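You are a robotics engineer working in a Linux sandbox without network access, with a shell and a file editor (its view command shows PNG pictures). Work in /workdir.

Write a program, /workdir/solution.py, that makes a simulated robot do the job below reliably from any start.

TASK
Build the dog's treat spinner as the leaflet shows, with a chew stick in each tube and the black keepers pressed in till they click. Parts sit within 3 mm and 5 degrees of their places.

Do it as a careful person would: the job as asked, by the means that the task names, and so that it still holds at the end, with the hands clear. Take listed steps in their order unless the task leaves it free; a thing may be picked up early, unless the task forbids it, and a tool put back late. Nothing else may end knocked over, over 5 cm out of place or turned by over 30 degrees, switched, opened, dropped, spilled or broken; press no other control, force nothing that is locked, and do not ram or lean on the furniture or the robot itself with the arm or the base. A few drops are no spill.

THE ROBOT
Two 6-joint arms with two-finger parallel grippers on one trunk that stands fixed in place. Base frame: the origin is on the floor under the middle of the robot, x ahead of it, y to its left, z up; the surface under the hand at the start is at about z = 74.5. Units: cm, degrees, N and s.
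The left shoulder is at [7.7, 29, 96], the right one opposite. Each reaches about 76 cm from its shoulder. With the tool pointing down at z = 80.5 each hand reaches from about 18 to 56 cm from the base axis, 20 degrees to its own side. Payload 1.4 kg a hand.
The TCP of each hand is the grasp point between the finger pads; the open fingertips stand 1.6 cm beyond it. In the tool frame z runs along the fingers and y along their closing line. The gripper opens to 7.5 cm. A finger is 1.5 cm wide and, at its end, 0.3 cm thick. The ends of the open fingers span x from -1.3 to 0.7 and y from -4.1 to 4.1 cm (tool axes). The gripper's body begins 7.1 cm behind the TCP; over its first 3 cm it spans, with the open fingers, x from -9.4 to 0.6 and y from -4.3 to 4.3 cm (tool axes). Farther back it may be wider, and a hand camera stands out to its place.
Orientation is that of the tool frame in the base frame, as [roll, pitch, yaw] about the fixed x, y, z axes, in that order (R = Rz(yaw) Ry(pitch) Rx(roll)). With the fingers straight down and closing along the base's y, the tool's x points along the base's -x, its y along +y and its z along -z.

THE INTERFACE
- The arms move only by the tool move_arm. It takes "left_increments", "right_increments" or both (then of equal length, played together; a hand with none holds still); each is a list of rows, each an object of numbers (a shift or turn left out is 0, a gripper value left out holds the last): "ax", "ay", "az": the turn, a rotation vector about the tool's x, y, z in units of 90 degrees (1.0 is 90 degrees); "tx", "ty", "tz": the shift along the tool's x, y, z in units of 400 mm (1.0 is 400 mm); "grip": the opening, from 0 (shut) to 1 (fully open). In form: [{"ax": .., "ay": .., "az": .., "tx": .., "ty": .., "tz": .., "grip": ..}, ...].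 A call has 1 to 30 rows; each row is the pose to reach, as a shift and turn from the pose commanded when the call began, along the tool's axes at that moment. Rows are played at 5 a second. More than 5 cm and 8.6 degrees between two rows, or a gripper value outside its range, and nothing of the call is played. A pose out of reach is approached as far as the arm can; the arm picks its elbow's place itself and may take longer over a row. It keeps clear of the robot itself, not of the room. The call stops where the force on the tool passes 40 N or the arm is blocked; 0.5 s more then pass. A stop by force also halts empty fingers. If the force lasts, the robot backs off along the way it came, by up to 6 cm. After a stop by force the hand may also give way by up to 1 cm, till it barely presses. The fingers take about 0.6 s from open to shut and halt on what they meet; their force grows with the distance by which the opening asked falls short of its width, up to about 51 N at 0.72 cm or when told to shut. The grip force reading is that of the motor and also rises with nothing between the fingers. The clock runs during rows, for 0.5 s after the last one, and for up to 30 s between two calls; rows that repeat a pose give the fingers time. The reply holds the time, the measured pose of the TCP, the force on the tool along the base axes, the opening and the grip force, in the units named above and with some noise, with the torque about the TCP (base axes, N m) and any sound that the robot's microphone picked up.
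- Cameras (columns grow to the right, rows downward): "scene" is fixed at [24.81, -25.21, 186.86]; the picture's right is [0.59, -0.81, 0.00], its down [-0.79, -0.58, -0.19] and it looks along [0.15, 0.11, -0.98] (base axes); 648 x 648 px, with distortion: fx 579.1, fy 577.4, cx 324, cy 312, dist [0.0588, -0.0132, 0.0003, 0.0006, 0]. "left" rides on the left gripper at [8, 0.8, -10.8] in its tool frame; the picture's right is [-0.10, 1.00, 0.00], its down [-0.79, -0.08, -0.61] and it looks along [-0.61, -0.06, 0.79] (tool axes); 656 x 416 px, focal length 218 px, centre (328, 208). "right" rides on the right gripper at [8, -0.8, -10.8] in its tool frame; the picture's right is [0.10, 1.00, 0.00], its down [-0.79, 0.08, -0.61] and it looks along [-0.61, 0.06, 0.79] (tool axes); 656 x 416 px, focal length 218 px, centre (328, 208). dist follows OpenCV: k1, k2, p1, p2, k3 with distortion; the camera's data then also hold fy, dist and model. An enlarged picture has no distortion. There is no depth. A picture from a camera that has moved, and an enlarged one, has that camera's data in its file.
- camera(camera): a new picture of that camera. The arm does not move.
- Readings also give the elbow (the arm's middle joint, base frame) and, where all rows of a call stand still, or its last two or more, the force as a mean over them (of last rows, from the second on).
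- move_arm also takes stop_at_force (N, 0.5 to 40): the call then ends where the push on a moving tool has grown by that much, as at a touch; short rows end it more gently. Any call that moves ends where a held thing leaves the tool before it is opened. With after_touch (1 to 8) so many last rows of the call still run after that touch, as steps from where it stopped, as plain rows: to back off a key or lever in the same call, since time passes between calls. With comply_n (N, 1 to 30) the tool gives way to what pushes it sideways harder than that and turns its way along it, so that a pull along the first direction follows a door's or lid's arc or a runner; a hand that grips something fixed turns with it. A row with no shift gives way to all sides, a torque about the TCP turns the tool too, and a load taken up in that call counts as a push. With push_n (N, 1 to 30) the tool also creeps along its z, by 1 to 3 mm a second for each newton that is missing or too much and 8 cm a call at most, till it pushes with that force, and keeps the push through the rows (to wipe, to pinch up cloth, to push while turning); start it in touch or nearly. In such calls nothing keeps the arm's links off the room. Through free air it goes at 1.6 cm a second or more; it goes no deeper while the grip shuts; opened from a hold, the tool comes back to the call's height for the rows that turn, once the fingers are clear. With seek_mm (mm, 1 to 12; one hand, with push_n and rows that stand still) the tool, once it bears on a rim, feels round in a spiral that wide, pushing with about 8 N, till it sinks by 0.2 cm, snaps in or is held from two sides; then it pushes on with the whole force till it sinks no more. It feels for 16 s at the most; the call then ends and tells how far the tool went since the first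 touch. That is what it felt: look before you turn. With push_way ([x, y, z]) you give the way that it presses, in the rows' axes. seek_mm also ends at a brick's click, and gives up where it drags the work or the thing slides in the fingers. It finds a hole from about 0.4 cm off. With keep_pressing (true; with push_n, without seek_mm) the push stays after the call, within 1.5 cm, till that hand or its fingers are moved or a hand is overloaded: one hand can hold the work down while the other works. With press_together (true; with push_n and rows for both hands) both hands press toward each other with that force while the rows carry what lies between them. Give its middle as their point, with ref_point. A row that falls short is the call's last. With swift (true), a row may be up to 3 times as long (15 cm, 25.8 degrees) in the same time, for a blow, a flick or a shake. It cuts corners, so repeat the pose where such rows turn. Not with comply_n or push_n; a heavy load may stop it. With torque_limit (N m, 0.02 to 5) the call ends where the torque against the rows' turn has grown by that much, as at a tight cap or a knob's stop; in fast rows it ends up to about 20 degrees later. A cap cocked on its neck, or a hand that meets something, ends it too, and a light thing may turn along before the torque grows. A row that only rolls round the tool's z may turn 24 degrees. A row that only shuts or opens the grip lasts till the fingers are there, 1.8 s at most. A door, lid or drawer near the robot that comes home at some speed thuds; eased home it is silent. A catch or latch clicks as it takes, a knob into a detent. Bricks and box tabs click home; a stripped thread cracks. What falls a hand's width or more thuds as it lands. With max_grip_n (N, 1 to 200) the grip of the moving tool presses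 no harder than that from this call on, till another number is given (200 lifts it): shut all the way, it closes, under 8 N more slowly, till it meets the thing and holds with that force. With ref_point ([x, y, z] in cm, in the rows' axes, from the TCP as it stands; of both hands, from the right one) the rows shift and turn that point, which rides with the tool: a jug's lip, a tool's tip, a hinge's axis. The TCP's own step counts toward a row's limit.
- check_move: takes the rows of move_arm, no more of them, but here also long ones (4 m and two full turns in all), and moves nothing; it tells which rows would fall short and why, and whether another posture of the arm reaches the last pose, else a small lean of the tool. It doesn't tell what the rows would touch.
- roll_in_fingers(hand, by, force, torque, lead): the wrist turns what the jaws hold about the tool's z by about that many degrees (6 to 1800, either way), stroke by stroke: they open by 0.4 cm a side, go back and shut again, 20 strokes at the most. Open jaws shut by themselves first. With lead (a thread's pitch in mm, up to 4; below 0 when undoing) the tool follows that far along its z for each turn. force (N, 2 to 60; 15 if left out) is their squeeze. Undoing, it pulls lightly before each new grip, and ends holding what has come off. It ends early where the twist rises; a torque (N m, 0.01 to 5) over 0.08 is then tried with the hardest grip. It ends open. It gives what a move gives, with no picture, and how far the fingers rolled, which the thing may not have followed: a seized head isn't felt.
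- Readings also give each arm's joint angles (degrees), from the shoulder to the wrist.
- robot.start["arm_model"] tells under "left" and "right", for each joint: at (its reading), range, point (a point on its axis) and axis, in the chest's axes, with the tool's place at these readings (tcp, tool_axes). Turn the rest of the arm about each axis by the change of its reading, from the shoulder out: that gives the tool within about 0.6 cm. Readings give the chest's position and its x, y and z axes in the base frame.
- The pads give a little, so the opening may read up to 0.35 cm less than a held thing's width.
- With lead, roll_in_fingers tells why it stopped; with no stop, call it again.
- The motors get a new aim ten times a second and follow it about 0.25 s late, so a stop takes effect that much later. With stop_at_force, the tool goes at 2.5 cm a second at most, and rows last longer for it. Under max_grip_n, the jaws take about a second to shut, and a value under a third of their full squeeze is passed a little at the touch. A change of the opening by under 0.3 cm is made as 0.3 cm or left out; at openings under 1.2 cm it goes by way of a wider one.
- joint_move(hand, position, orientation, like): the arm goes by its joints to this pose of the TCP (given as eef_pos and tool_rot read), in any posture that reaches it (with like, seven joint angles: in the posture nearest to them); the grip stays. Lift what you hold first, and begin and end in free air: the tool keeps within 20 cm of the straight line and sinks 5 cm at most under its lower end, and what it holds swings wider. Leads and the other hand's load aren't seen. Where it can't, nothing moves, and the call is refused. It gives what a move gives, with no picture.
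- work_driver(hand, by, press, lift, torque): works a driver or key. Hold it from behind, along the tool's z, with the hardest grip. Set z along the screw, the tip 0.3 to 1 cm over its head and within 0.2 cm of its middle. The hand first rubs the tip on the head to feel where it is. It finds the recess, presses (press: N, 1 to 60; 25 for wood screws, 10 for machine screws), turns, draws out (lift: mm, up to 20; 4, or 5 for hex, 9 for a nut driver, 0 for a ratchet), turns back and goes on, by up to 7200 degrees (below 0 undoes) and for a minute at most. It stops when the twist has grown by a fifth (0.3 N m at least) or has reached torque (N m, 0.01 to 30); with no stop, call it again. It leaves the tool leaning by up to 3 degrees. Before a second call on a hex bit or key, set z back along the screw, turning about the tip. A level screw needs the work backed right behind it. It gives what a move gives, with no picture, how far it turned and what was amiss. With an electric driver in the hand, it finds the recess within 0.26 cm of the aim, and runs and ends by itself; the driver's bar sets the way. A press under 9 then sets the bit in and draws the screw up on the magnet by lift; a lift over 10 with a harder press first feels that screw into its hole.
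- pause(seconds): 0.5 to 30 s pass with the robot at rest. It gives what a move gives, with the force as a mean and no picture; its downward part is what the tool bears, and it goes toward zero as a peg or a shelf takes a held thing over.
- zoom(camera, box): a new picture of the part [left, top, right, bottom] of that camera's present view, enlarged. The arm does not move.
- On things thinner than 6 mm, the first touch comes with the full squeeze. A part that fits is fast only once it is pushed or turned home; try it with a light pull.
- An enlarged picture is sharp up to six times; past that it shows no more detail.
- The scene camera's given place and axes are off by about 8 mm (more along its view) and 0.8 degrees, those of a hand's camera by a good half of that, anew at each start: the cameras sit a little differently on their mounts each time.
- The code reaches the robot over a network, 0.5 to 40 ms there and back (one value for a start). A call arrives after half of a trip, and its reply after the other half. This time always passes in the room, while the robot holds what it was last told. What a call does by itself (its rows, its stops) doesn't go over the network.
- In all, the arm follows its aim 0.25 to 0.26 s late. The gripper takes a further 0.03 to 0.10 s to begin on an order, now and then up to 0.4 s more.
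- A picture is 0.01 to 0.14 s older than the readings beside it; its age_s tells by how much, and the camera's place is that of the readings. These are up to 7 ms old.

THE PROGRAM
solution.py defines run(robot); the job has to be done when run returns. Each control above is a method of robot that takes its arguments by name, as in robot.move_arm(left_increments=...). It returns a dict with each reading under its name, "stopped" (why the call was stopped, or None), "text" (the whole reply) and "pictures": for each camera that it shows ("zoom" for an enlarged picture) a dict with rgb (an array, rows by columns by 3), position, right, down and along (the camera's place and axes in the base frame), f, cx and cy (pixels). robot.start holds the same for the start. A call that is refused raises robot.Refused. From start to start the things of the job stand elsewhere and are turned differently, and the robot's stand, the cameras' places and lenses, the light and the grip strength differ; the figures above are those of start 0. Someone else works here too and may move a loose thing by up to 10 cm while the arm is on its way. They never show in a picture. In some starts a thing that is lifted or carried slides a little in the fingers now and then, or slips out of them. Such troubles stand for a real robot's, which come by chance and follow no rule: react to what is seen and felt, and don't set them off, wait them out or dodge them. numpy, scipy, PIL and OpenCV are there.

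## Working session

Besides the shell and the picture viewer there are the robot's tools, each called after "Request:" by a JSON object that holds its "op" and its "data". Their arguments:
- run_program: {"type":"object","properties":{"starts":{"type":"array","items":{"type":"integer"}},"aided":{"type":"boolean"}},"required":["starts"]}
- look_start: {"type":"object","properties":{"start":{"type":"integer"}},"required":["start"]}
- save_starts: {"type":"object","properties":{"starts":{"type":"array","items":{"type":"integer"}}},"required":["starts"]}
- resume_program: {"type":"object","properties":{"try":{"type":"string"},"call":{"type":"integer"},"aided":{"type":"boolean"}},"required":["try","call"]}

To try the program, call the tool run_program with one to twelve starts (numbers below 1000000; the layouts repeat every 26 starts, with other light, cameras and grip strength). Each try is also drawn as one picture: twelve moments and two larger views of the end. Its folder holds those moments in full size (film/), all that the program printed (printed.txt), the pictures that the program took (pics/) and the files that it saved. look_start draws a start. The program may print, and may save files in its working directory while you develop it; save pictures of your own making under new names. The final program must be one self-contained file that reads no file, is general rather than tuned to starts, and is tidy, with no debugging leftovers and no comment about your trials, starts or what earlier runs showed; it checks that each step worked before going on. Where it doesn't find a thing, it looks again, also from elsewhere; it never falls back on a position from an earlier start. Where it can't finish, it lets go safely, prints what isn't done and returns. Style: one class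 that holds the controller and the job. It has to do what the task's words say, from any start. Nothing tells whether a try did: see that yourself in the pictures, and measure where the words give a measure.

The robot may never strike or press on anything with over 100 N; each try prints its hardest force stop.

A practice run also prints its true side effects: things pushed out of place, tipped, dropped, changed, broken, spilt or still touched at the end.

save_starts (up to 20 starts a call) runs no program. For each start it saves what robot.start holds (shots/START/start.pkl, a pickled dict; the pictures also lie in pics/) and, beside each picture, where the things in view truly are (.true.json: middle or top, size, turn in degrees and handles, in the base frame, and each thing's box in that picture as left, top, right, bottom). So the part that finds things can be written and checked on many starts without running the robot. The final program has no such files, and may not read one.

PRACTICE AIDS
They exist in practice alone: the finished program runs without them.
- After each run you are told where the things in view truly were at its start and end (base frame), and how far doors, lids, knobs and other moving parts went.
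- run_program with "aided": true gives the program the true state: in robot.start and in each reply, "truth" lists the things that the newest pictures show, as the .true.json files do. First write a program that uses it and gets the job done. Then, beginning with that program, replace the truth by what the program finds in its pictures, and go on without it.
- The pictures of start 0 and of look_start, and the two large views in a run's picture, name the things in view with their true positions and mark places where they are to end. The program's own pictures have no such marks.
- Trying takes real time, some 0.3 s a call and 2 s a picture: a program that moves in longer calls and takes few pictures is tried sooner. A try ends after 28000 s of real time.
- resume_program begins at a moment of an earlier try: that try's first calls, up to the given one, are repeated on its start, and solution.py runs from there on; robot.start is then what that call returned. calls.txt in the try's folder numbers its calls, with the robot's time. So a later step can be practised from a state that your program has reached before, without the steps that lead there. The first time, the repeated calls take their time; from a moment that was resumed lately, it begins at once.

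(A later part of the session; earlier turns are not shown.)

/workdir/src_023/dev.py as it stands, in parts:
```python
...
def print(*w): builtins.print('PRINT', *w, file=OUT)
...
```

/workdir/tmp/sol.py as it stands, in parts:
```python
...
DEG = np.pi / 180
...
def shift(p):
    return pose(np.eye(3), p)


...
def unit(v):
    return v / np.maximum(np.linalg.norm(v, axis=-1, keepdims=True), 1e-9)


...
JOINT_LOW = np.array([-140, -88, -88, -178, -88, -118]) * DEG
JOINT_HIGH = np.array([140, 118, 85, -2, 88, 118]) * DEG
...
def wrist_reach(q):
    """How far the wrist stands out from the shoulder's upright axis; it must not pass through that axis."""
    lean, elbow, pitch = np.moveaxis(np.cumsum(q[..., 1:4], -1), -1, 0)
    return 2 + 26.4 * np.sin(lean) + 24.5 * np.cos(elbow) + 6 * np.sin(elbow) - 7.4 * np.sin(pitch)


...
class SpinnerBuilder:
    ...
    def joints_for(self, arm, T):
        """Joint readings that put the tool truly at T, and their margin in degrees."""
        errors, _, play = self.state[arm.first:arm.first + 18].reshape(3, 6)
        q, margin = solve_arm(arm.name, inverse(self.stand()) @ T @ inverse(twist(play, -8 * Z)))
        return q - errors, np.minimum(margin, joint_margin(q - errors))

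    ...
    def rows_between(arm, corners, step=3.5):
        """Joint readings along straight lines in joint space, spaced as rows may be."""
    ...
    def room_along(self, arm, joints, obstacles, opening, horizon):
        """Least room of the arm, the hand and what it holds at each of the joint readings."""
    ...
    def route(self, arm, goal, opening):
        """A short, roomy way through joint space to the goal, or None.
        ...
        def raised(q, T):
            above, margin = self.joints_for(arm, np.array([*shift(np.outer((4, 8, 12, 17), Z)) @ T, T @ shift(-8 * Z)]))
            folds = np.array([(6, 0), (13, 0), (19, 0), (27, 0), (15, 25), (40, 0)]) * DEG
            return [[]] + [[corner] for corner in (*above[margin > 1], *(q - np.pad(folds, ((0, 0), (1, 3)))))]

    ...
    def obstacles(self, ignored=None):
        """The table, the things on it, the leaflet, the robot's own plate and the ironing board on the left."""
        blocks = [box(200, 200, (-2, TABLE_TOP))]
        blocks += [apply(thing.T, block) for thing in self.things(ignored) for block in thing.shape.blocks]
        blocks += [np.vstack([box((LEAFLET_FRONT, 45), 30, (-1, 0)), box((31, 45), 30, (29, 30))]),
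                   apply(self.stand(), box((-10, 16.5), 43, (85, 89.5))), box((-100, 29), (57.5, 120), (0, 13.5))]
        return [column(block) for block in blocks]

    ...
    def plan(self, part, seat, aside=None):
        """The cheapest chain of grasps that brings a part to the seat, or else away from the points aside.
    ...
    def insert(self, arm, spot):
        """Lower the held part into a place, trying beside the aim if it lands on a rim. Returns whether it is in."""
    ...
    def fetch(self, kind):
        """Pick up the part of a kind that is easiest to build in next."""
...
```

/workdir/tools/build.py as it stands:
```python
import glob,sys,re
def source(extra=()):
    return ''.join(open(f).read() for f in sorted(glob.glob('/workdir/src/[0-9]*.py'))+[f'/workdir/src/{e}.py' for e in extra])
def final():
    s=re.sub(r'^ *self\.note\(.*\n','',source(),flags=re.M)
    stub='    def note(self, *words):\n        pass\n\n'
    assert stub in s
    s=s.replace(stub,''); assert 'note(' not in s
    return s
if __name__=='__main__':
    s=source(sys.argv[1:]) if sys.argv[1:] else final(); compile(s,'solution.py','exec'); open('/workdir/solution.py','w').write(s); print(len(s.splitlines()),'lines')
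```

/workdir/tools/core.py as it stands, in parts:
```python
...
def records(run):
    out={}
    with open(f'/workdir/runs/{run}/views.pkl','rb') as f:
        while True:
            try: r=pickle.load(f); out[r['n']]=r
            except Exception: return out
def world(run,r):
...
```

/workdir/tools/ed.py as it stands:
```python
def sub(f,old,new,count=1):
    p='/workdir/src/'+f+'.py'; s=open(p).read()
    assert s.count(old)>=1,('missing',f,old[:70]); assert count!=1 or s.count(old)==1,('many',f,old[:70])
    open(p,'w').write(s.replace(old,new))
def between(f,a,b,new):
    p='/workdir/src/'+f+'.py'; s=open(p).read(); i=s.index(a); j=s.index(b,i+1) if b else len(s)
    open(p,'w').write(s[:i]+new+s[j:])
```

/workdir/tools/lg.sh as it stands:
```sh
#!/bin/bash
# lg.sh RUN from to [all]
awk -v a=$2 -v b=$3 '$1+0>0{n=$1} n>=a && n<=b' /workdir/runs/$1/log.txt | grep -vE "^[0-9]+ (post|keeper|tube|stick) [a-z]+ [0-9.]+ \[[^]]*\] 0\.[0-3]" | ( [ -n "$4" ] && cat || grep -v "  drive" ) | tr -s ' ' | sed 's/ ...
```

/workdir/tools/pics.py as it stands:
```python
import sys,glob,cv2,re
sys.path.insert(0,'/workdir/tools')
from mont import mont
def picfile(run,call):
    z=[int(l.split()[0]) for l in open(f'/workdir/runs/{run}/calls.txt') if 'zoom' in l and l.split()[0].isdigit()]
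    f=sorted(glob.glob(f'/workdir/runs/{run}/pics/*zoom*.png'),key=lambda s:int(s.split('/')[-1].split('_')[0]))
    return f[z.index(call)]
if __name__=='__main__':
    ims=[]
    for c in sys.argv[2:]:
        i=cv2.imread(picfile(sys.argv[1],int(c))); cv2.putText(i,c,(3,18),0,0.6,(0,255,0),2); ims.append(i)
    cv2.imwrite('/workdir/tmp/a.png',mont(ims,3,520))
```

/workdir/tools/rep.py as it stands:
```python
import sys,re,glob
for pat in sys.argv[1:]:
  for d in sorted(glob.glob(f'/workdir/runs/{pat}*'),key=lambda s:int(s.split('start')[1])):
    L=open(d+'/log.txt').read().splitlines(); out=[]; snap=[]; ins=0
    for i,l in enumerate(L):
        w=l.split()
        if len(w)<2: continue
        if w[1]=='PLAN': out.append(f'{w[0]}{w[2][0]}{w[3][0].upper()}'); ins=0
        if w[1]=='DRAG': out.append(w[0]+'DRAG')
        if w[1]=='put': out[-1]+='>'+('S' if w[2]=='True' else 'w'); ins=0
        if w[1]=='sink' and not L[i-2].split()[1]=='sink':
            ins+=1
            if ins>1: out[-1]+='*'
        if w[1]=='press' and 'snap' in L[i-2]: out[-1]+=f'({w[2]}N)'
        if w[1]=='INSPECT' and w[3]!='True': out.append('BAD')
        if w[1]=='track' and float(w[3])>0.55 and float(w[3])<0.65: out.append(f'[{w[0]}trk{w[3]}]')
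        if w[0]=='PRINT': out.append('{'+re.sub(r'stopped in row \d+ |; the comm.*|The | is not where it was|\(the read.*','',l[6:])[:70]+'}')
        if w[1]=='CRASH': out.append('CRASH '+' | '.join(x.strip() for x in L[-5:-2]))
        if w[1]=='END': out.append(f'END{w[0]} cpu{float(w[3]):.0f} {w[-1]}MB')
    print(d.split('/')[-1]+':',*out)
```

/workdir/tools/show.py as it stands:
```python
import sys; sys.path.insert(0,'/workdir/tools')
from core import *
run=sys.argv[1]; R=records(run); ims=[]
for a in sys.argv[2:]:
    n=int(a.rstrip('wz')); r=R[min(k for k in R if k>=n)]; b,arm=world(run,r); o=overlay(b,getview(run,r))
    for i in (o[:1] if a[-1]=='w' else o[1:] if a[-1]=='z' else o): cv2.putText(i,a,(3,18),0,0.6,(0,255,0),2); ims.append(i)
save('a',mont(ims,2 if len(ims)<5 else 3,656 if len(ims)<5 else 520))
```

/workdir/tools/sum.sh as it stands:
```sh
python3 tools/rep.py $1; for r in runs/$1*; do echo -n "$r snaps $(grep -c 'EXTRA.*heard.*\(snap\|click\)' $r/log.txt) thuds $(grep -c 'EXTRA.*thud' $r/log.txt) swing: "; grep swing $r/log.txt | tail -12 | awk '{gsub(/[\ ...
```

```bash
cd /workdir && cat > tmp/q.py <<'E'
import sys; sys.path.insert(0,'tools')
from core import *
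np.set_printoptions(precision=2,suppress=True,linewidth=200)
for run,n in (('025_start111',76),('025_start110',95),('024_start109',42)):
    R=records(run); r=R[n]
    if n==42: r=dict(r,parts=R[51]['parts'])
    b,arm=world(run,r)
    def pick(plan):
        a=plan.arm; planned=plan.part.T@plan.grasp; above=shift(3.5*unit(Z-planned[2,1]*planned[:3,1]))
        q=b.joints_for(a,above@planned)[0]; op=min(plan.width+2,7.5); ob=b.obstacles()
        print(a.name,a.q/DEG,q/DEG,wrist_reach(a.q),wrist_reach(q),b.route(a,q,op) is not None)
        for h in (0,4,8,12,17):
            qq,m=b.joints_for(a,shift(h*Z)@above@planned)
            J=b.rows_between(a,[a.q,qq,q],1.2)
            print(h,'%.1f'%m,'%.1f'%wrist_reach(J).min(),b.room_along(a,J,ob,op,2.5)[::-1][:24])
    b.pick=pick; b.fetch('post')
E
python3 tmp/q.py
```

```text
left [ 42. -15.   0. -40.   0.   0.] [ 20.84  25.85  28.81 -77.34 -34.26 -48.92] 23.341170810499044 35.43140760084332 False
0 44.7 24.2 [ 0.33  0.33  0.04 -0.23 -0.49 -0.73 -0.95 -1.14 -1.03 -0.08  0.87  1.82  2.14  2.04  2.5   2.5   2.5   2.5   2.5   2.5   2.5   2.5   2.5   2.5 ]
4 43.0 24.1 [ 0.33  0.32  0.31  0.32  0.33  0.07 -0.18 -0.41 -0.04  0.86  1.76  2.5   2.5   2.5   2.5   2.5   2.5   2.5   2.5   2.5   2.5   2.5   2.5   2.5 ]
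8 40.7 24.0 [0.33 0.29 0.26 0.24 0.24 0.26 0.29 0.36 1.16 1.96 2.5  2.5  2.5  2.5  2.5  2.5  2.5  2.5  2.5  2.5  2.5  2.5  2.5  2.5 ]
12 37.7 23.9 [0.33 0.26 0.21 0.16 0.13 0.12 0.12 0.13 0.98 2.1  2.5  2.5  2.5  2.5  2.5  2.5  2.5  2.5  2.5  2.5  2.5  2.5  2.5  2.5 ]
17 32.9 23.8 [ 0.33  0.23  0.15  0.07  0.01 -0.04 -0.08 -0.1   0.55  1.63  2.5   2.5   2.5   2.5   2.5   2.5   2.5   2.5   2.5   2.5   2.5   2.5   2.5   2.5 ]
left [ 42. -15.   0. -40.   0.   0.] [  31.26   11.56   47.68  -58.1   -35.02 -114.57] 23.341170810499044 24.83117673389406 False
0 3.4 23.8 [ 0.39  0.39  0.06 -0.26 -0.56 -0.84 -1.09 -1.33 -1.54 -1.73 -1.31 -0.71 -0.11  0.49  1.09  1.7   2.3   2.5   2.5   2.5   2.5   2.5   2.5   2.5 ]
4 3.4 23.7 [ 0.39  0.36  0.35  0.36  0.39  0.1  -0.18 -0.44 -0.35  0.18  0.71  1.24  1.78  2.31  2.5   2.5   2.5   2.5   2.5   2.5   2.5   2.5   2.5   2.5 ]
8 3.4 23.6 [0.39 0.32 0.26 0.22 0.21 0.22 0.25 0.58 1.62 2.07 2.5  2.5  2.5  2.5  2.5  2.5  2.5  2.5  2.5  2.5  2.5  2.5  2.5  2.5 ]
12 3.4 23.5 [ 0.39  0.26  0.16  0.08  0.02 -0.01 -0.01  1.05  2.18  2.5   2.5   2.5   2.5   2.5   2.5   2.5   2.5   2.5   2.5   2.5   2.5   2.5   2.5   2.5 ]
17 3.4 23.5 [ 0.39  0.21  0.06 -0.08 -0.19 -0.28 -0.35  0.61  1.69  2.5   2.5   2.5   2.5   2.5   2.5   2.5   2.5   2.5   2.5   2.5   2.5   2.5   2.5   2.5 ]
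right [ -38.45   31.35  -31.09  -11.55    8.73 -112.96] [ 56.83  56.83 -25.71 -17.46 -26.4   65.9 ] 41.710070230947466 46.42437940210842 False
0 15.5 41.8 [ 0.68  0.68  0.64  0.55  0.38  0.19  0.12  0.06 -0.17 -0.28 -0.4  -0.66 -1.   -0.91 -1.21 -0.9  -1.33 -1.09 -1.19 -1.03 -1.21 -1.07 -0.95 -0.66]
4 8.6 41.8 [ 0.68  0.65  0.63  0.65  0.69  0.66  0.58  0.53  0.38  0.31  0.19 -0.06 -0.07 -0.    0.07  0.14  0.22  0.27  0.41  0.49  0.57  0.71  0.99  1.08]
8 0.7 41.8 [0.68 0.58 0.51 0.48 0.5  0.53 1.24 2.39 2.39 2.38 2.37 2.37 2.36 2.35 2.42 2.5  2.5  2.5  2.5  2.5  2.5  2.5  2.5  2.5 ]
12 -8.9 41.8 [0.68 0.51 0.37 0.26 0.2  0.18 0.89 1.99 2.5  2.5  2.5  2.5  2.5  2.5  2.5  2.5  2.5  2.5  2.5  2.5  2.5  2.5  2.5  2.5 ]
17 -29.5 41.8 [ 0.68  0.27 -0.08 -0.36 -0.58 -0.27  0.82  1.91  2.5   2.5   2.5   2.5   2.5   2.5   2.5   2.5   2.5   2.5   2.5   2.5   2.5   2.5   2.5   2.5 ]
```

```bash
cd /workdir && cat > tmp/e.py <<'E'
import sys; sys.path.insert(0,'tools')
from ed import *
between('40_robot','        def raised(q, T):','        ways.sort(','''        def departures(q, T):
            """Corners by which the arm may leave a pose: none, straight up, backwards, or by folding."""
            above, margin = self.joints_for(arm, shift(np.outer((3.5, 7, 10.5, 14, 17.5), Z)) @ T)
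            behind, spare = self.joints_for(arm, T[None] @ shift(-8 * Z))
            folds = np.pad([(6, 0), (13, 0), (19, 0), (27, 0), (15, 25), (40, 0)], ((0, 0), (1, 3))) * DEG
            lifts = [above[:count] for count in range(len(above) + 1) if (margin[:count] > 1).all()]
            return lifts + [[corner] for corner in (*behind[spare > 1], *(q - folds))]

        ways = [np.clip([start, *a, *b[::-1], goal], np.minimum(JOINT_LOW, start), np.maximum(JOINT_HIGH, start))
                for a in departures(start, ends[0]) for b in departures(goal, ends[1])]
''')
E
python3 tmp/e.py; python3 tmp/q.py | grep -v '^[0-9]'; python3 tools/build.py dev
```

```text
left [ 42. -15.   0. -40.   0.   0.] [ 20.84  25.85  28.81 -77.34 -34.26 -48.92] 23.341170810499044 35.43140760084332 True
left [ 42. -15.   0. -40.   0.   0.] [  31.26   11.56   47.68  -58.1   -35.02 -114.57] 23.341170810499044 24.83117673389406 True
right [ -38.45   31.35  -31.09  -11.55    8.73 -112.96] [ 56.83  56.83 -25.71 -17.46 -26.4   65.9 ] 41.710070230947466 46.42437940210842 True
2027 lines
```

Request:
{"op": "run_program", "data": {"starts": [114,115,116,117,123]}}

```text
start 114: the program ran to its end; ended at 799 s after 708 calls; force stops 0; side effects: none; picture: runs/026_start114/film.png
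truly, at the start (base frame, cm): forked post middle [53.3, 45.2, 77.8], turned 19.0 degrees; forked post middle [39.0, 48.6, 76.2], turned -32.0 degrees; forked post middle [48.6, 52.5, 75.8], turned -118.0 degrees; forked post middle [50.9, 36.8, 77.8], turned 178.0 degrees; treat tube middle [58.8, -23.5, 80.0], turned 158.0 degrees; chew stick middle [43.2, -13.5, 80.1], turned -90.0 degrees; treat tube middle [59.2, -14.6, 80.0], turned 67.0 degrees; chew stick middle [43.2, -20.5, 80.1], turned -90.0 degrees; treat tube middle [49.0, -30.4, 80.0], turned 115.0 degrees; chew stick middle [43.2, -27.5, 80.1], turned -90.0 degrees; axle keeper middle [60.9, 33.5, 76.2], turned 151.0 degrees; axle keeper middle [43.6, 23.6, 76.2], turned 25.0 degrees; axle keeper middle [39.8, 29.6, 76.2], turned 123.0 degrees; axle keeper middle [39.9, 6.9, 76.2], turned -130.0 degrees; tea towel middle [30.0, 85.2, 88.2], its own corners [[13.3, 96.5, 88.0], [13.5, 96.1, 88.2], [14.2, 96.2, 88.3], [14.6, 96.2, 88.6]], 27% lying open; ironing board middle [20.0, 85.0, 43.9], turned 0.0 degrees
truly, at the end (base frame, cm): forked post middle [55.7, 4.4, 82.1], turned 90.0 degrees; forked post middle [55.7, 10.6, 82.1], turned -90.0 degrees; forked post middle [55.7, 16.8, 82.1], turned -90.0 degrees; forked post middle [55.7, -1.8, 82.1], turned 90.0 degrees; treat tube middle [55.7, 13.7, 84.6], turned 90.0 degrees; chew stick middle [55.6, 13.7, 86.1], turned -60.0 degrees; treat tube middle [55.7, 7.5, 84.6], turned 90.0 degrees; chew stick middle [55.6, 7.7, 86.1], turned -75.0 degrees; treat tube middle [55.7, 1.4, 84.6], turned 90.0 degrees; chew stick middle [55.6, 1.3, 86.1], turned -16.0 degrees; axle keeper middle [55.7, 16.8, 88.5], turned 91.0 degrees; axle keeper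 middle [55.7, -1.8, 88.5], turned -90.0 degrees; axle keeper middle [55.7, 4.4, 88.5], turned 90.0 degrees; axle keeper middle [55.7, 10.6, 88.5], turned 91.0 degrees; tea towel middle [30.0, 85.2, 88.2], its own corners [[13.3, 96.5, 88.0], [13.5, 96.1, 88.2], [14.2, 96.2, 88.3], [14.6, 96.2, 88.6]], 27% lying open

start 115: the program ran to its end; ended at 1101 s after 1001 calls; force stops 0; side effects: none; picture: runs/026_start115/film.png
truly, at the start (base frame, cm): forked post middle [55.4, 15.5, 76.2], turned -99.0 degrees; forked post middle [34.7, -5.5, 76.2], turned -5.0 degrees; forked post middle [32.4, 28.7, 75.9], turned -22.0 degrees; forked post middle [35.3, 19.0, 77.1], turned 180.0 degrees; treat tube middle [43.7, -60.4, 76.4], turned -5.0 degrees; chew stick middle [38.2, -33.5, 80.1], turned -90.0 degrees; treat tube middle [36.3, -25.2, 80.0], turned -10.0 degrees; chew stick middle [38.2, -40.5, 80.1], turned -90.0 degrees; treat tube middle [52.4, -39.8, 80.0], turned 5.0 degrees; chew stick middle [38.2, -47.5, 80.1], turned -90.0 degrees; axle keeper middle [36.8, 1.5, 76.2], turned 146.0 degrees; axle keeper middle [38.8, 29.4, 75.8], turned 90.0 degrees; axle keeper middle [37.7, -17.9, 76.2], turned -60.0 degrees; axle keeper middle [32.7, 7.0, 76.0], turned 180.0 degrees; spinner base middle [50.7, -12.5, 76.4], turned -90.0 degrees; spinner work board middle [50.7, -12.5, 75.9], turned -90.0 degrees
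truly, at the end (base frame, cm): forked post middle [50.7, -3.2, 82.1], turned -89.0 degrees; forked post middle [50.7, -21.8, 82.1], turned 90.0 degrees; forked post middle [50.7, -9.4, 82.1], turned -90.0 degrees; forked post middle [50.7, -15.6, 82.1], turned 90.0 degrees; treat tube middle [50.7, -6.3, 84.6], turned 90.0 degrees; chew stick middle [50.7, -12.6, 86.1], turned 0.0 degrees; treat tube middle [50.7, -12.6, 84.6], turned 90.0 degrees; chew stick middle [50.8, -6.3, 86.1], turned -44.0 degrees; treat tube middle [50.7, -18.8, 84.6], turned 91.0 degrees; chew stick middle [50.8, -18.7, 86.1], turned -16.0 degrees; axle keeper middle [50.7, -9.4, 88.5], turned 91.0 degrees; axle keeper middle [50.7, -15.6, 88.5], turned -90.0 degrees; axle keeper middle [50.7, -21.8, 88.5], turned -90.0 degrees; axle keeper middle [50.7, -3.2, 88.5], turned 91.0 degrees; tea towel middle [25.0, 65.2, 88.2], its own corners [[8.3, 76.5, 88.0], [8.5, 76.1, 88.2], [9.2, 76.2, 88.3], [9.6, 76.2, 88.6]], 27% lying open; ironing board middle [15.0, 65.0, 43.9], turned 0.0 degrees

start 116: the program ran to its end; ended at 1433 s after 1169 calls; force stops 0; side effects: kit spinner chew on the floor; picture: runs/026_start116/film.png
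truly, at the start (base frame, cm): forked post middle [39.2, 25.1, 77.3], turned 14.0 degrees; forked post middle [51.8, 27.5, 76.2], turned 77.0 degrees; forked post middle [34.4, 10.3, 76.2], turned -16.0 degrees; forked post middle [35.3, -1.2, 76.2], turned 0.0 degrees; treat tube middle [45.8, -32.6, 80.0], turned 23.0 degrees; chew stick middle [38.2, -23.5, 80.1], turned -90.0 degrees; treat tube middle [49.9, -23.7, 80.0], turned -27.0 degrees; chew stick middle [38.2, -30.5, 80.1], turned -90.0 degrees; treat tube middle [56.3, -42.1, 80.0], turned -106.0 degrees; chew stick middle [38.2, -37.5, 80.1], turned -90.0 degrees; axle keeper middle [34.2, 31.8, 76.2], turned 146.0 degrees; axle keeper middle [51.9, 36.5, 76.2], turned 7.0 degrees; axle keeper middle [53.2, 14.5, 76.2], turned -62.0 degrees; axle keeper middle [34.9, -14.1, 76.2], turned -167.0 degrees; tea towel middle [25.0, 75.2, 88.2], its own corners [[8.3, 86.5, 88.0], [8.5, 86.1, 88.2], [9.2, 86.2, 88.3], [9.6, 86.2, 88.6]], 27% lying open; ironing board middle [15.0, 75.0, 43.9], turned 0.0 degrees
truly, at the end (base frame, cm): forked post middle [50.7, -11.8, 82.1], turned -90.0 degrees; forked post middle [50.7, 6.8, 82.1], turned -90.0 degrees; forked post middle [50.7, 0.6, 82.1], turned -90.0 degrees; forked post middle [50.7, -5.6, 82.1], turned -90.0 degrees; treat tube middle [50.7, 3.7, 84.6], turned 90.0 degrees; chew stick middle [50.7, -2.5, 86.1], turned -15.0 degrees; treat tube middle [50.8, -2.5, 84.6], turned 90.0 degrees; chew stick middle [50.8, 3.6, 86.1], turned 15.0 degrees; treat tube middle [50.7, -8.8, 84.6], turned -90.0 degrees; axle keeper middle [50.7, -11.8, 88.5], turned -90.0 degrees; axle keeper middle [50.7, 6.8, 88.5], turned 90.0 degrees; axle keeper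 middle [50.7, 0.6, 88.5], turned 90.0 degrees; axle keeper middle [50.7, -5.6, 88.5], turned 89.0 degrees; tea towel middle [25.0, 75.2, 88.2], its own corners [[8.3, 86.5, 88.0], [8.5, 86.1, 88.2], [9.2, 86.2, 88.3], [9.6, 86.2, 88.6]], 27% lying open

start 117: the program ran to its end; ended at 1016 s after 873 calls; force stops 0; side effects: none; picture: runs/026_start117/film.png
truly, at the start (base frame, cm): forked post middle [42.3, 19.1, 76.2], turned 80.0 degrees; forked post middle [45.6, 8.5, 76.2], turned -172.0 degrees; forked post middle [55.3, 19.6, 76.2], turned -36.0 degrees; forked post middle [35.9, 3.6, 76.2], turned 1.0 degrees; treat tube middle [35.4, -48.1, 80.0], turned -158.0 degrees; chew stick middle [38.2, -28.5, 80.1], turned -90.0 degrees; treat tube middle [37.3, -22.1, 80.0], turned 35.0 degrees; chew stick middle [38.2, -35.5, 80.1], turned -90.0 degrees; treat tube middle [49.0, -34.6, 80.0], turned -40.0 degrees; chew stick middle [38.2, -42.5, 80.1], turned -90.0 degrees; axle keeper middle [31.4, 14.7, 75.7], turned -168.0 degrees; axle keeper middle [52.3, 34.1, 76.0], turned 90.0 degrees; axle keeper middle [36.3, 34.9, 75.9], turned 90.0 degrees; axle keeper middle [34.8, -3.7, 76.2], turned 171.0 degrees; spinner base middle [50.7, -7.5, 76.4], turned -90.0 degrees; spinner work board middle [50.7, -7.5, 75.9], turned -90.0 degrees
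truly, at the end (base frame, cm): forked post middle [50.7, 1.8, 82.1], turned -90.0 degrees; forked post middle [50.7, -10.6, 82.1], turned -90.0 degrees; forked post middle [50.7, -4.4, 82.1], turned -90.0 degrees; forked post middle [50.7, -16.8, 82.1], turned 90.0 degrees; treat tube middle [50.8, -1.3, 84.6], turned -90.0 degrees; chew stick middle [50.7, -1.4, 86.1], turned -121.0 degrees; treat tube middle [50.8, -7.6, 84.6], turned 90.0 degrees; chew stick middle [50.6, -7.6, 86.1], turned -90.0 degrees; treat tube middle [50.7, -13.8, 84.6], turned 90.0 degrees; chew stick middle [50.7, -13.8, 86.1], turned -47.0 degrees; axle keeper middle [50.7, 1.8, 88.5], turned -90.0 degrees; axle keeper middle [50.7, -4.4, 88.5], turned 90.0 degrees; axle keeper middle [50.7, -10.6, 88.5], turned 91.0 degrees; axle keeper middle [50.7, -16.8, 88.5], turned -90.0 degrees; ironing board middle [15.0, 70.0, 43.9], turned 0.0 degrees

start 123: the program ran to its end; ended at 1313 s after 1102 calls; force stops 0; side effects: none; picture: runs/026_start123/film.png
truly, at the start (base frame, cm): forked post middle [44.7, 39.4, 76.1], turned -90.0 degrees; forked post middle [44.6, 6.0, 76.2], turned -23.0 degrees; forked post middle [62.8, 33.1, 76.2], turned 67.0 degrees; forked post middle [56.4, 36.6, 77.8], turned -80.0 degrees; treat tube middle [59.7, -41.8, 80.0], turned 13.0 degrees; chew stick middle [48.2, -23.5, 80.1], turned -90.0 degrees; treat tube middle [46.1, -15.3, 80.0], turned -161.0 degrees; chew stick middle [48.2, -30.5, 80.1], turned -90.0 degrees; treat tube middle [54.6, -33.5, 80.0], turned -126.0 degrees; chew stick middle [48.2, -37.5, 80.1], turned -90.0 degrees; axle keeper middle [43.4, 32.3, 76.2], turned 179.0 degrees; axle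 keeper middle [66.4, 27.1, 76.2], turned 84.0 degrees; axle keeper middle [47.2, -0.6, 76.2], turned -99.0 degrees; axle keeper middle [43.0, 18.5, 76.0], turned 180.0 degrees; spinner work board middle [60.7, -2.5, 75.9], turned -90.0 degrees; spinner base middle [60.7, -2.5, 76.4], turned -90.0 degrees
truly, at the end (base frame, cm): forked post middle [60.7, -11.8, 82.1], turned 90.0 degrees; forked post middle [60.7, -5.6, 82.1], turned -90.0 degrees; forked post middle [60.7, 6.8, 82.1], turned -90.0 degrees; forked post middle [60.7, 0.6, 82.1], turned -90.0 degrees; treat tube middle [60.8, 3.6, 84.6], turned -90.0 degrees; chew stick middle [60.5, 3.9, 86.1], turned -75.0 degrees; treat tube middle [60.8, -2.5, 84.6], turned -90.0 degrees; chew stick middle [60.7, -2.6, 86.1], turned -91.0 degrees; treat tube middle [60.7, -8.7, 84.6], turned -90.0 degrees; chew stick middle [60.8, -8.7, 86.1], turned 0.0 degrees; axle keeper middle [60.7, -5.6, 88.5], turned 90.0 degrees; axle keeper middle [60.7, 6.8, 88.5], turned 90.0 degrees; axle keeper middle [60.7, -11.8, 88.5], turned 90.0 degrees; axle keeper middle [60.7, 0.6, 88.5], turned 90.0 degrees; tea towel middle [35.0, 75.2, 88.2], its own corners [[18.3, 86.5, 88.0], [18.5, 86.1, 88.2], [19.2, 86.2, 88.3], [19.6, 86.2, 88.6]], 27% lying open; ironing board middle [25.0, 75.0, 43.9], turned 0.0 degrees
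```

```bash
cd /workdir && bash tools/sum.sh 026
```

```text
026_start114: 43pL>S 74pL>S 106pL>S 136pL>w 158pL>S 188tR>w [210trk0.59] 210tL>S 244tR>w [266trk0.63] 266tL>S 300tR>S 334kR>S(14N) 372kL>S(17N) 409kL>w 430kL>S(14N) 471kL>w 492kL>S(14N) 537sL>S [570trk0.62] 578sL>S 628sR>S [687trk0.58] {spinner is built.} END707 cpu87 661MB
026_start115: 42pR>w 63pR>S 95pL>w 123pR>S 158pL {post.} 172pL>w 194pL>w 222pR>S 266DRAG 281pL>w 303pL>w 331pL>S 365tR>w 387tL>w 411tR>S 446tR>S 479tR>S 513kR>S(14N) 548kL>w 573kR>S(17N) 619kR>w 640kL>w 665kR>S(14N) 708kL>w 730kL>w 755kL>S(14N) 820sR>S 870sR>S 915sR>S {spinner is built.} END1000 cpu97 650MB
026_start116: 43pR>S 73pR>w 95pL>S* 141pR>w 164pL>S 196pL>S 228tR>S 262tR>S 297tR {Stopped: (right hand): the held thing left the tool} {tube.} 315tR>S 349kL [353trk0.62]>w 371kR>S(17N) 414kR>w 435kL>w 460kR>S(17N) 504kL>w 526kL>S(14N) 561kL>w [584trk0.62] 584kL>S(14N) 620sR [624trk0.58] [631trk0.57] 631sR>S 678sR>S 733sR [736trk0.62] [743trk0.62] 743sR [753trk0.59] 753sR [756trk0.64] [763trk0.62] 763sR [766trk0.6] [773trk0.56] 773sR [776trk0.59] [783trk0.62] 783sR [786trk0.57] [793trk0.58] 793sR 803sR 814sR [818trk0.59] [825trk0.6] 825sR 835sR 845sR 856sR>w {stick.} {Not in place, counting from the left: stick 3} END1168 cpu148 707MB
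026_start117: 42pR>S 73pL>w 101pR>S 133pL>w 155pL>w 184pL>S 226DRAG 241pL>w 263pL>S 295tR>S 329tR>S 362tR>S 396kL>w 418kR>S(14N) 454kL>w 476kL>w 501kR>S(17N) 548kL 552kL>w 578kL>S(17N) 622kL>w [645trk0.6] 645kR>w 668kL>S(14N) 705sR>S 747sR>S 794sR>S {spinner is built.} END872 cpu121 653MB
026_start123: 43pL>w 65pR>S 98pL>w 120pL {Stopped: (left hand): the held thing left the tool} {post.} 139pL>S 172pL>w 200pL>S 235pL>w 256pL>S 289tR>w 311tL>S 345tR>S 378tR {Stopped: (right hand): the held thing left the tool} {tube.} 396tR>S 429kR>w 450kL>w [477trk0.64] 477kR>S(14N) 533kL>w 555kL>w 579kL>S(14N) 635kL>w 657kL>w 681kL>S(14N) 745DRAG {keeper.} 761DRAG {keeper.} 785DRAG {keeper.} 801kL>w 822kL>w 846kL>S*(17N) 897sL>S [950trk0.64] [953trk0.6] 961sR>S 1012sR>S [1068trk0.64] {spinner is built.} END1101 cpu162 640MB
runs/026_start114 snaps 4 thuds 0 swing: -1.2 -1.3 -1.3 -1.3 -2.1 -2.1 -2.1 -2.5 -1.2 -0.9 -2.6 -1.1 
runs/026_start115 snaps 4 thuds 0 swing: -0.7 -0.9 -0.9 -0.9 -0.9 -1.0 -0.9 -1.0 -0.9 1.6 0.3 -0.8 
runs/026_start116 snaps 4 thuds 1 swing: -1.2 -1.2 -1.2 -1.2 -0.4 -0.4 -0.4 -0.2 -1.4 -1.4 -1.4 -1.4 
runs/026_start117 snaps 4 thuds 0 swing: -0.9 -1.1 -0.9 -1.0 -0.5 -0.4 -0.5 -0.5 0.2 -3.5 -1.7 -0.1 
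runs/026_start123 snaps 4 thuds 0 swing: 0.1 0.1 0.1 0.1 -2.6 -2.6 -3.1 -2.5 -0.9 -0.9 -0.9 -0.9 
```

```bash
cd /workdir && bash tools/lg.sh 026_start116 620 640 | cut -c1-170; echo ...; bash tools/lg.sh 026_start116 733 765 | cut -c1-170; echo ...; bash tools/lg.sh 026_start116 845 895 | grep -v "brown.* 0\.[012][0-9]* \[" | cut -c1-170; python3 tools/show.py 026_start116 736z 743z 756z 763z
```

```text
620 track keeper 0.91 [-0.07 0.03 0.02 -0.04 0.23 0.18]
620 INSPECT keeper True [0.97 0.9] [-0.07 0.03 0.02 -0.04 0.23 0.18]
620 PLAN stick right 10.8 2.0 [-12.45 -35.06 6.81] z [0.45 0.44 -0.77] x [-0.54 -0.56 -0.63] [[0. 0. 4.2]]
624 track stick 0.58 [-0.05 0.05 0.01 0.1 0.03 -0.09]
627 grip 0 0.0 32.6 F [0. -0.2 0.6]
628 grip 4.0 4.0 0.1 F [-0.9 -0.1 -0.3]
631 track stick 0.57 [-0. 0. 0. 0.07 0.03 -0.07]
631 PLAN stick right 10.8 2.0 [-12.55 -28. 4.79] z [0.31 -0.56 -0.77] x [-0.39 0.67 -0.64] [[0. 0. 4.2]]
634 track stick 0.87 [0.03 0.01 0.01 0.08 0.02 -0.]
637 grip 0 1.82 17.0 F [0. 0.6 0.4]
640 hold [0.95 0.] 0.88 [-0.03 0. 0.01 -0.05 -0.74 0.04]
640 put True [0.02 6.18 10.8] [0. 0. 1.] tool z [0.45 0.45 -0.77]
...
733 swing 0.79 [0.11 0.03 0.04 -0.13 -1.17 -0.07]
733 PLAN stick right 6.3 2.0 [-12.5 -35.01 6.82] z [-0. -0.51 -0.86] x [-0. 0.86 -0.51] [[0. 0. 4.2]]
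736 track stick 0.62 [0.01 0.07 -0.01 0.09 -0.05 -0.05]
739 grip 0 0.05 0.1 F [-0.2 0.2 -0.3]
740 grip 4.0 3.95 0.1 F [0.2 0.2 0.7]
743 track stick 0.62 [0.01 0.04 -0. 0.04 -0.03 -0.06]
743 PLAN stick right 6.7 2.0 [-12.48 -34.9 6.81] z [0.43 -0.26 -0.86] x [-0.75 0.43 -0.51] [[0. 0. 4.2]]
746 track stick 0.68 [-0.05 -0.08 0. 0.16 -0.02 0.02]
749 grip 0 0.0 44.2 F [0.1 -0.6 0.9]
750 grip 4.0 4.0 0.1 F [-0.4 -0.7 -0.4]
753 track stick 0.59 [-0.07 0.03 -0.01 0.11 0.18 0.01]
753 PLAN stick right 7.4 2.0 [-12.61 -34.95 6.81] z [0.13 0.48 -0.87] x [-0.23 -0.84 -0.49] [[0. 0. 4.2]]
756 track stick 0.64 [0.08 -0.04 0. -0.02 -0.09 -0.03]
759 grip 0 0.0 32.7 F [0.4 0.1 0.2]
760 grip 4.0 4.0 0.0 F [0.3 0.6 0.]
763 track stick 0.62 [0. -0.01 0. 0. -0.02 0.01]
763 PLAN stick right 8.1 2.0 [-12.53 -35. 6.82] z [0.5 -0.01 -0.87] x [-0.87 -0. -0.5] [[0. 0. 4.2]]
...
845 track stick 0.89 [-0.12 0.01 -0. 0.05 0.07 -0.05]
845 PLAN stick right 11.7 2.0 [-12.55 -34.93 6.79] z [0.01 0.5 -0.86] x [-0. -0.86 -0.5] [[0. 0. 4.2]]
849 track stick 0.72 [0.02 -0.04 -0. -0.03 0.04 -0.07]
852 grip 0 0.0 32.5 F [-0.4 0.2 -0.2]
853 grip 4.0 4.0 0.1 F [0.5 -0.4 0.1]
856 track stick 0.72 [0.01 -0.05 -0. -0.09 0.09 -0.04]
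856 PLAN stick right 11.9 2.0 [-12.51 -35.01 6.79] z [-0. -0.5 -0.87] x [0.01 0.87 -0.5] [[0. 0. 0.]]
860 track stick 0.69 [0.01 0.02 0.01 0.06 -0.07 -0.08]
863 grip 0 1.85 16.1 F [0.2 0.1 0.7]
866 hold [0.92 0.] 0.66 [-0.01 -0.01 0.01 0.22 -0.22 -0.13]
866 put False [-12.5 -21. 4.8] [0. 0. 1.] tool z [0.12 0.48 -0.87]
870 hold [0.89 0.66] 0.62 [0.02 0.01 0.01 -0.18 0.18 0.1]
870 hold [0.89 0.66] 0.71 [0.8 -0.01 0.51 0.25 10.03 -0.21]
870 hold [0.89 0.66] 0.71 [0.8 -0.01 0.51 0.25 10.03 -0.21]
870 hold [0.89 0.66] 0.71 [0.8 -0.01 0.51 0.25 10.03 -0.21]
874 hold [0.89 0.77] 0.68 [-0.01 0.01 -0.03 -0.16 0.2 0.09]
876 sink 1.55 0 [-0.94 -0.34 1.65] [-1.6 -3.1 6.2]
877 sink 1.13 0 [-0.83 0.12 1.44] [-2.2 -1.5 8.7]
878 sink 0.72 0 [-0.68 0.58 1.15] [-2.3 -1.4 9.4]
879 sink 1.15 4 [-0.21 0.26 1.17] [-2.4 -0.7 2.2]
880 sink 0.72 0 [-0.15 0.46 1.05] [-3.6 -0.1 6.2]
881 sink 1.0 0 [-0.14 0.51 1.13] [-0.9 0.4 2.2]
884 hold [0.87 0.8] 0.57 [0.03 0.01 0.03 -0.04 -0.46 0.02]
884 in [-0.04 0.45 0.83 1.55 0.56 -0.35]
885 grip 3.95 3.95 0.0 F [-0.2 0.5 -0.9]
886 EXTRA heard: thud
888 track stick 0.03 [-0. 0. 0. -0.01 -0.06 -0.02]
888 track stick 0.1 [0.55 0.26 0.46 3.82 -21.64 -0.82]
PRINT The stick is not where it was.
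```

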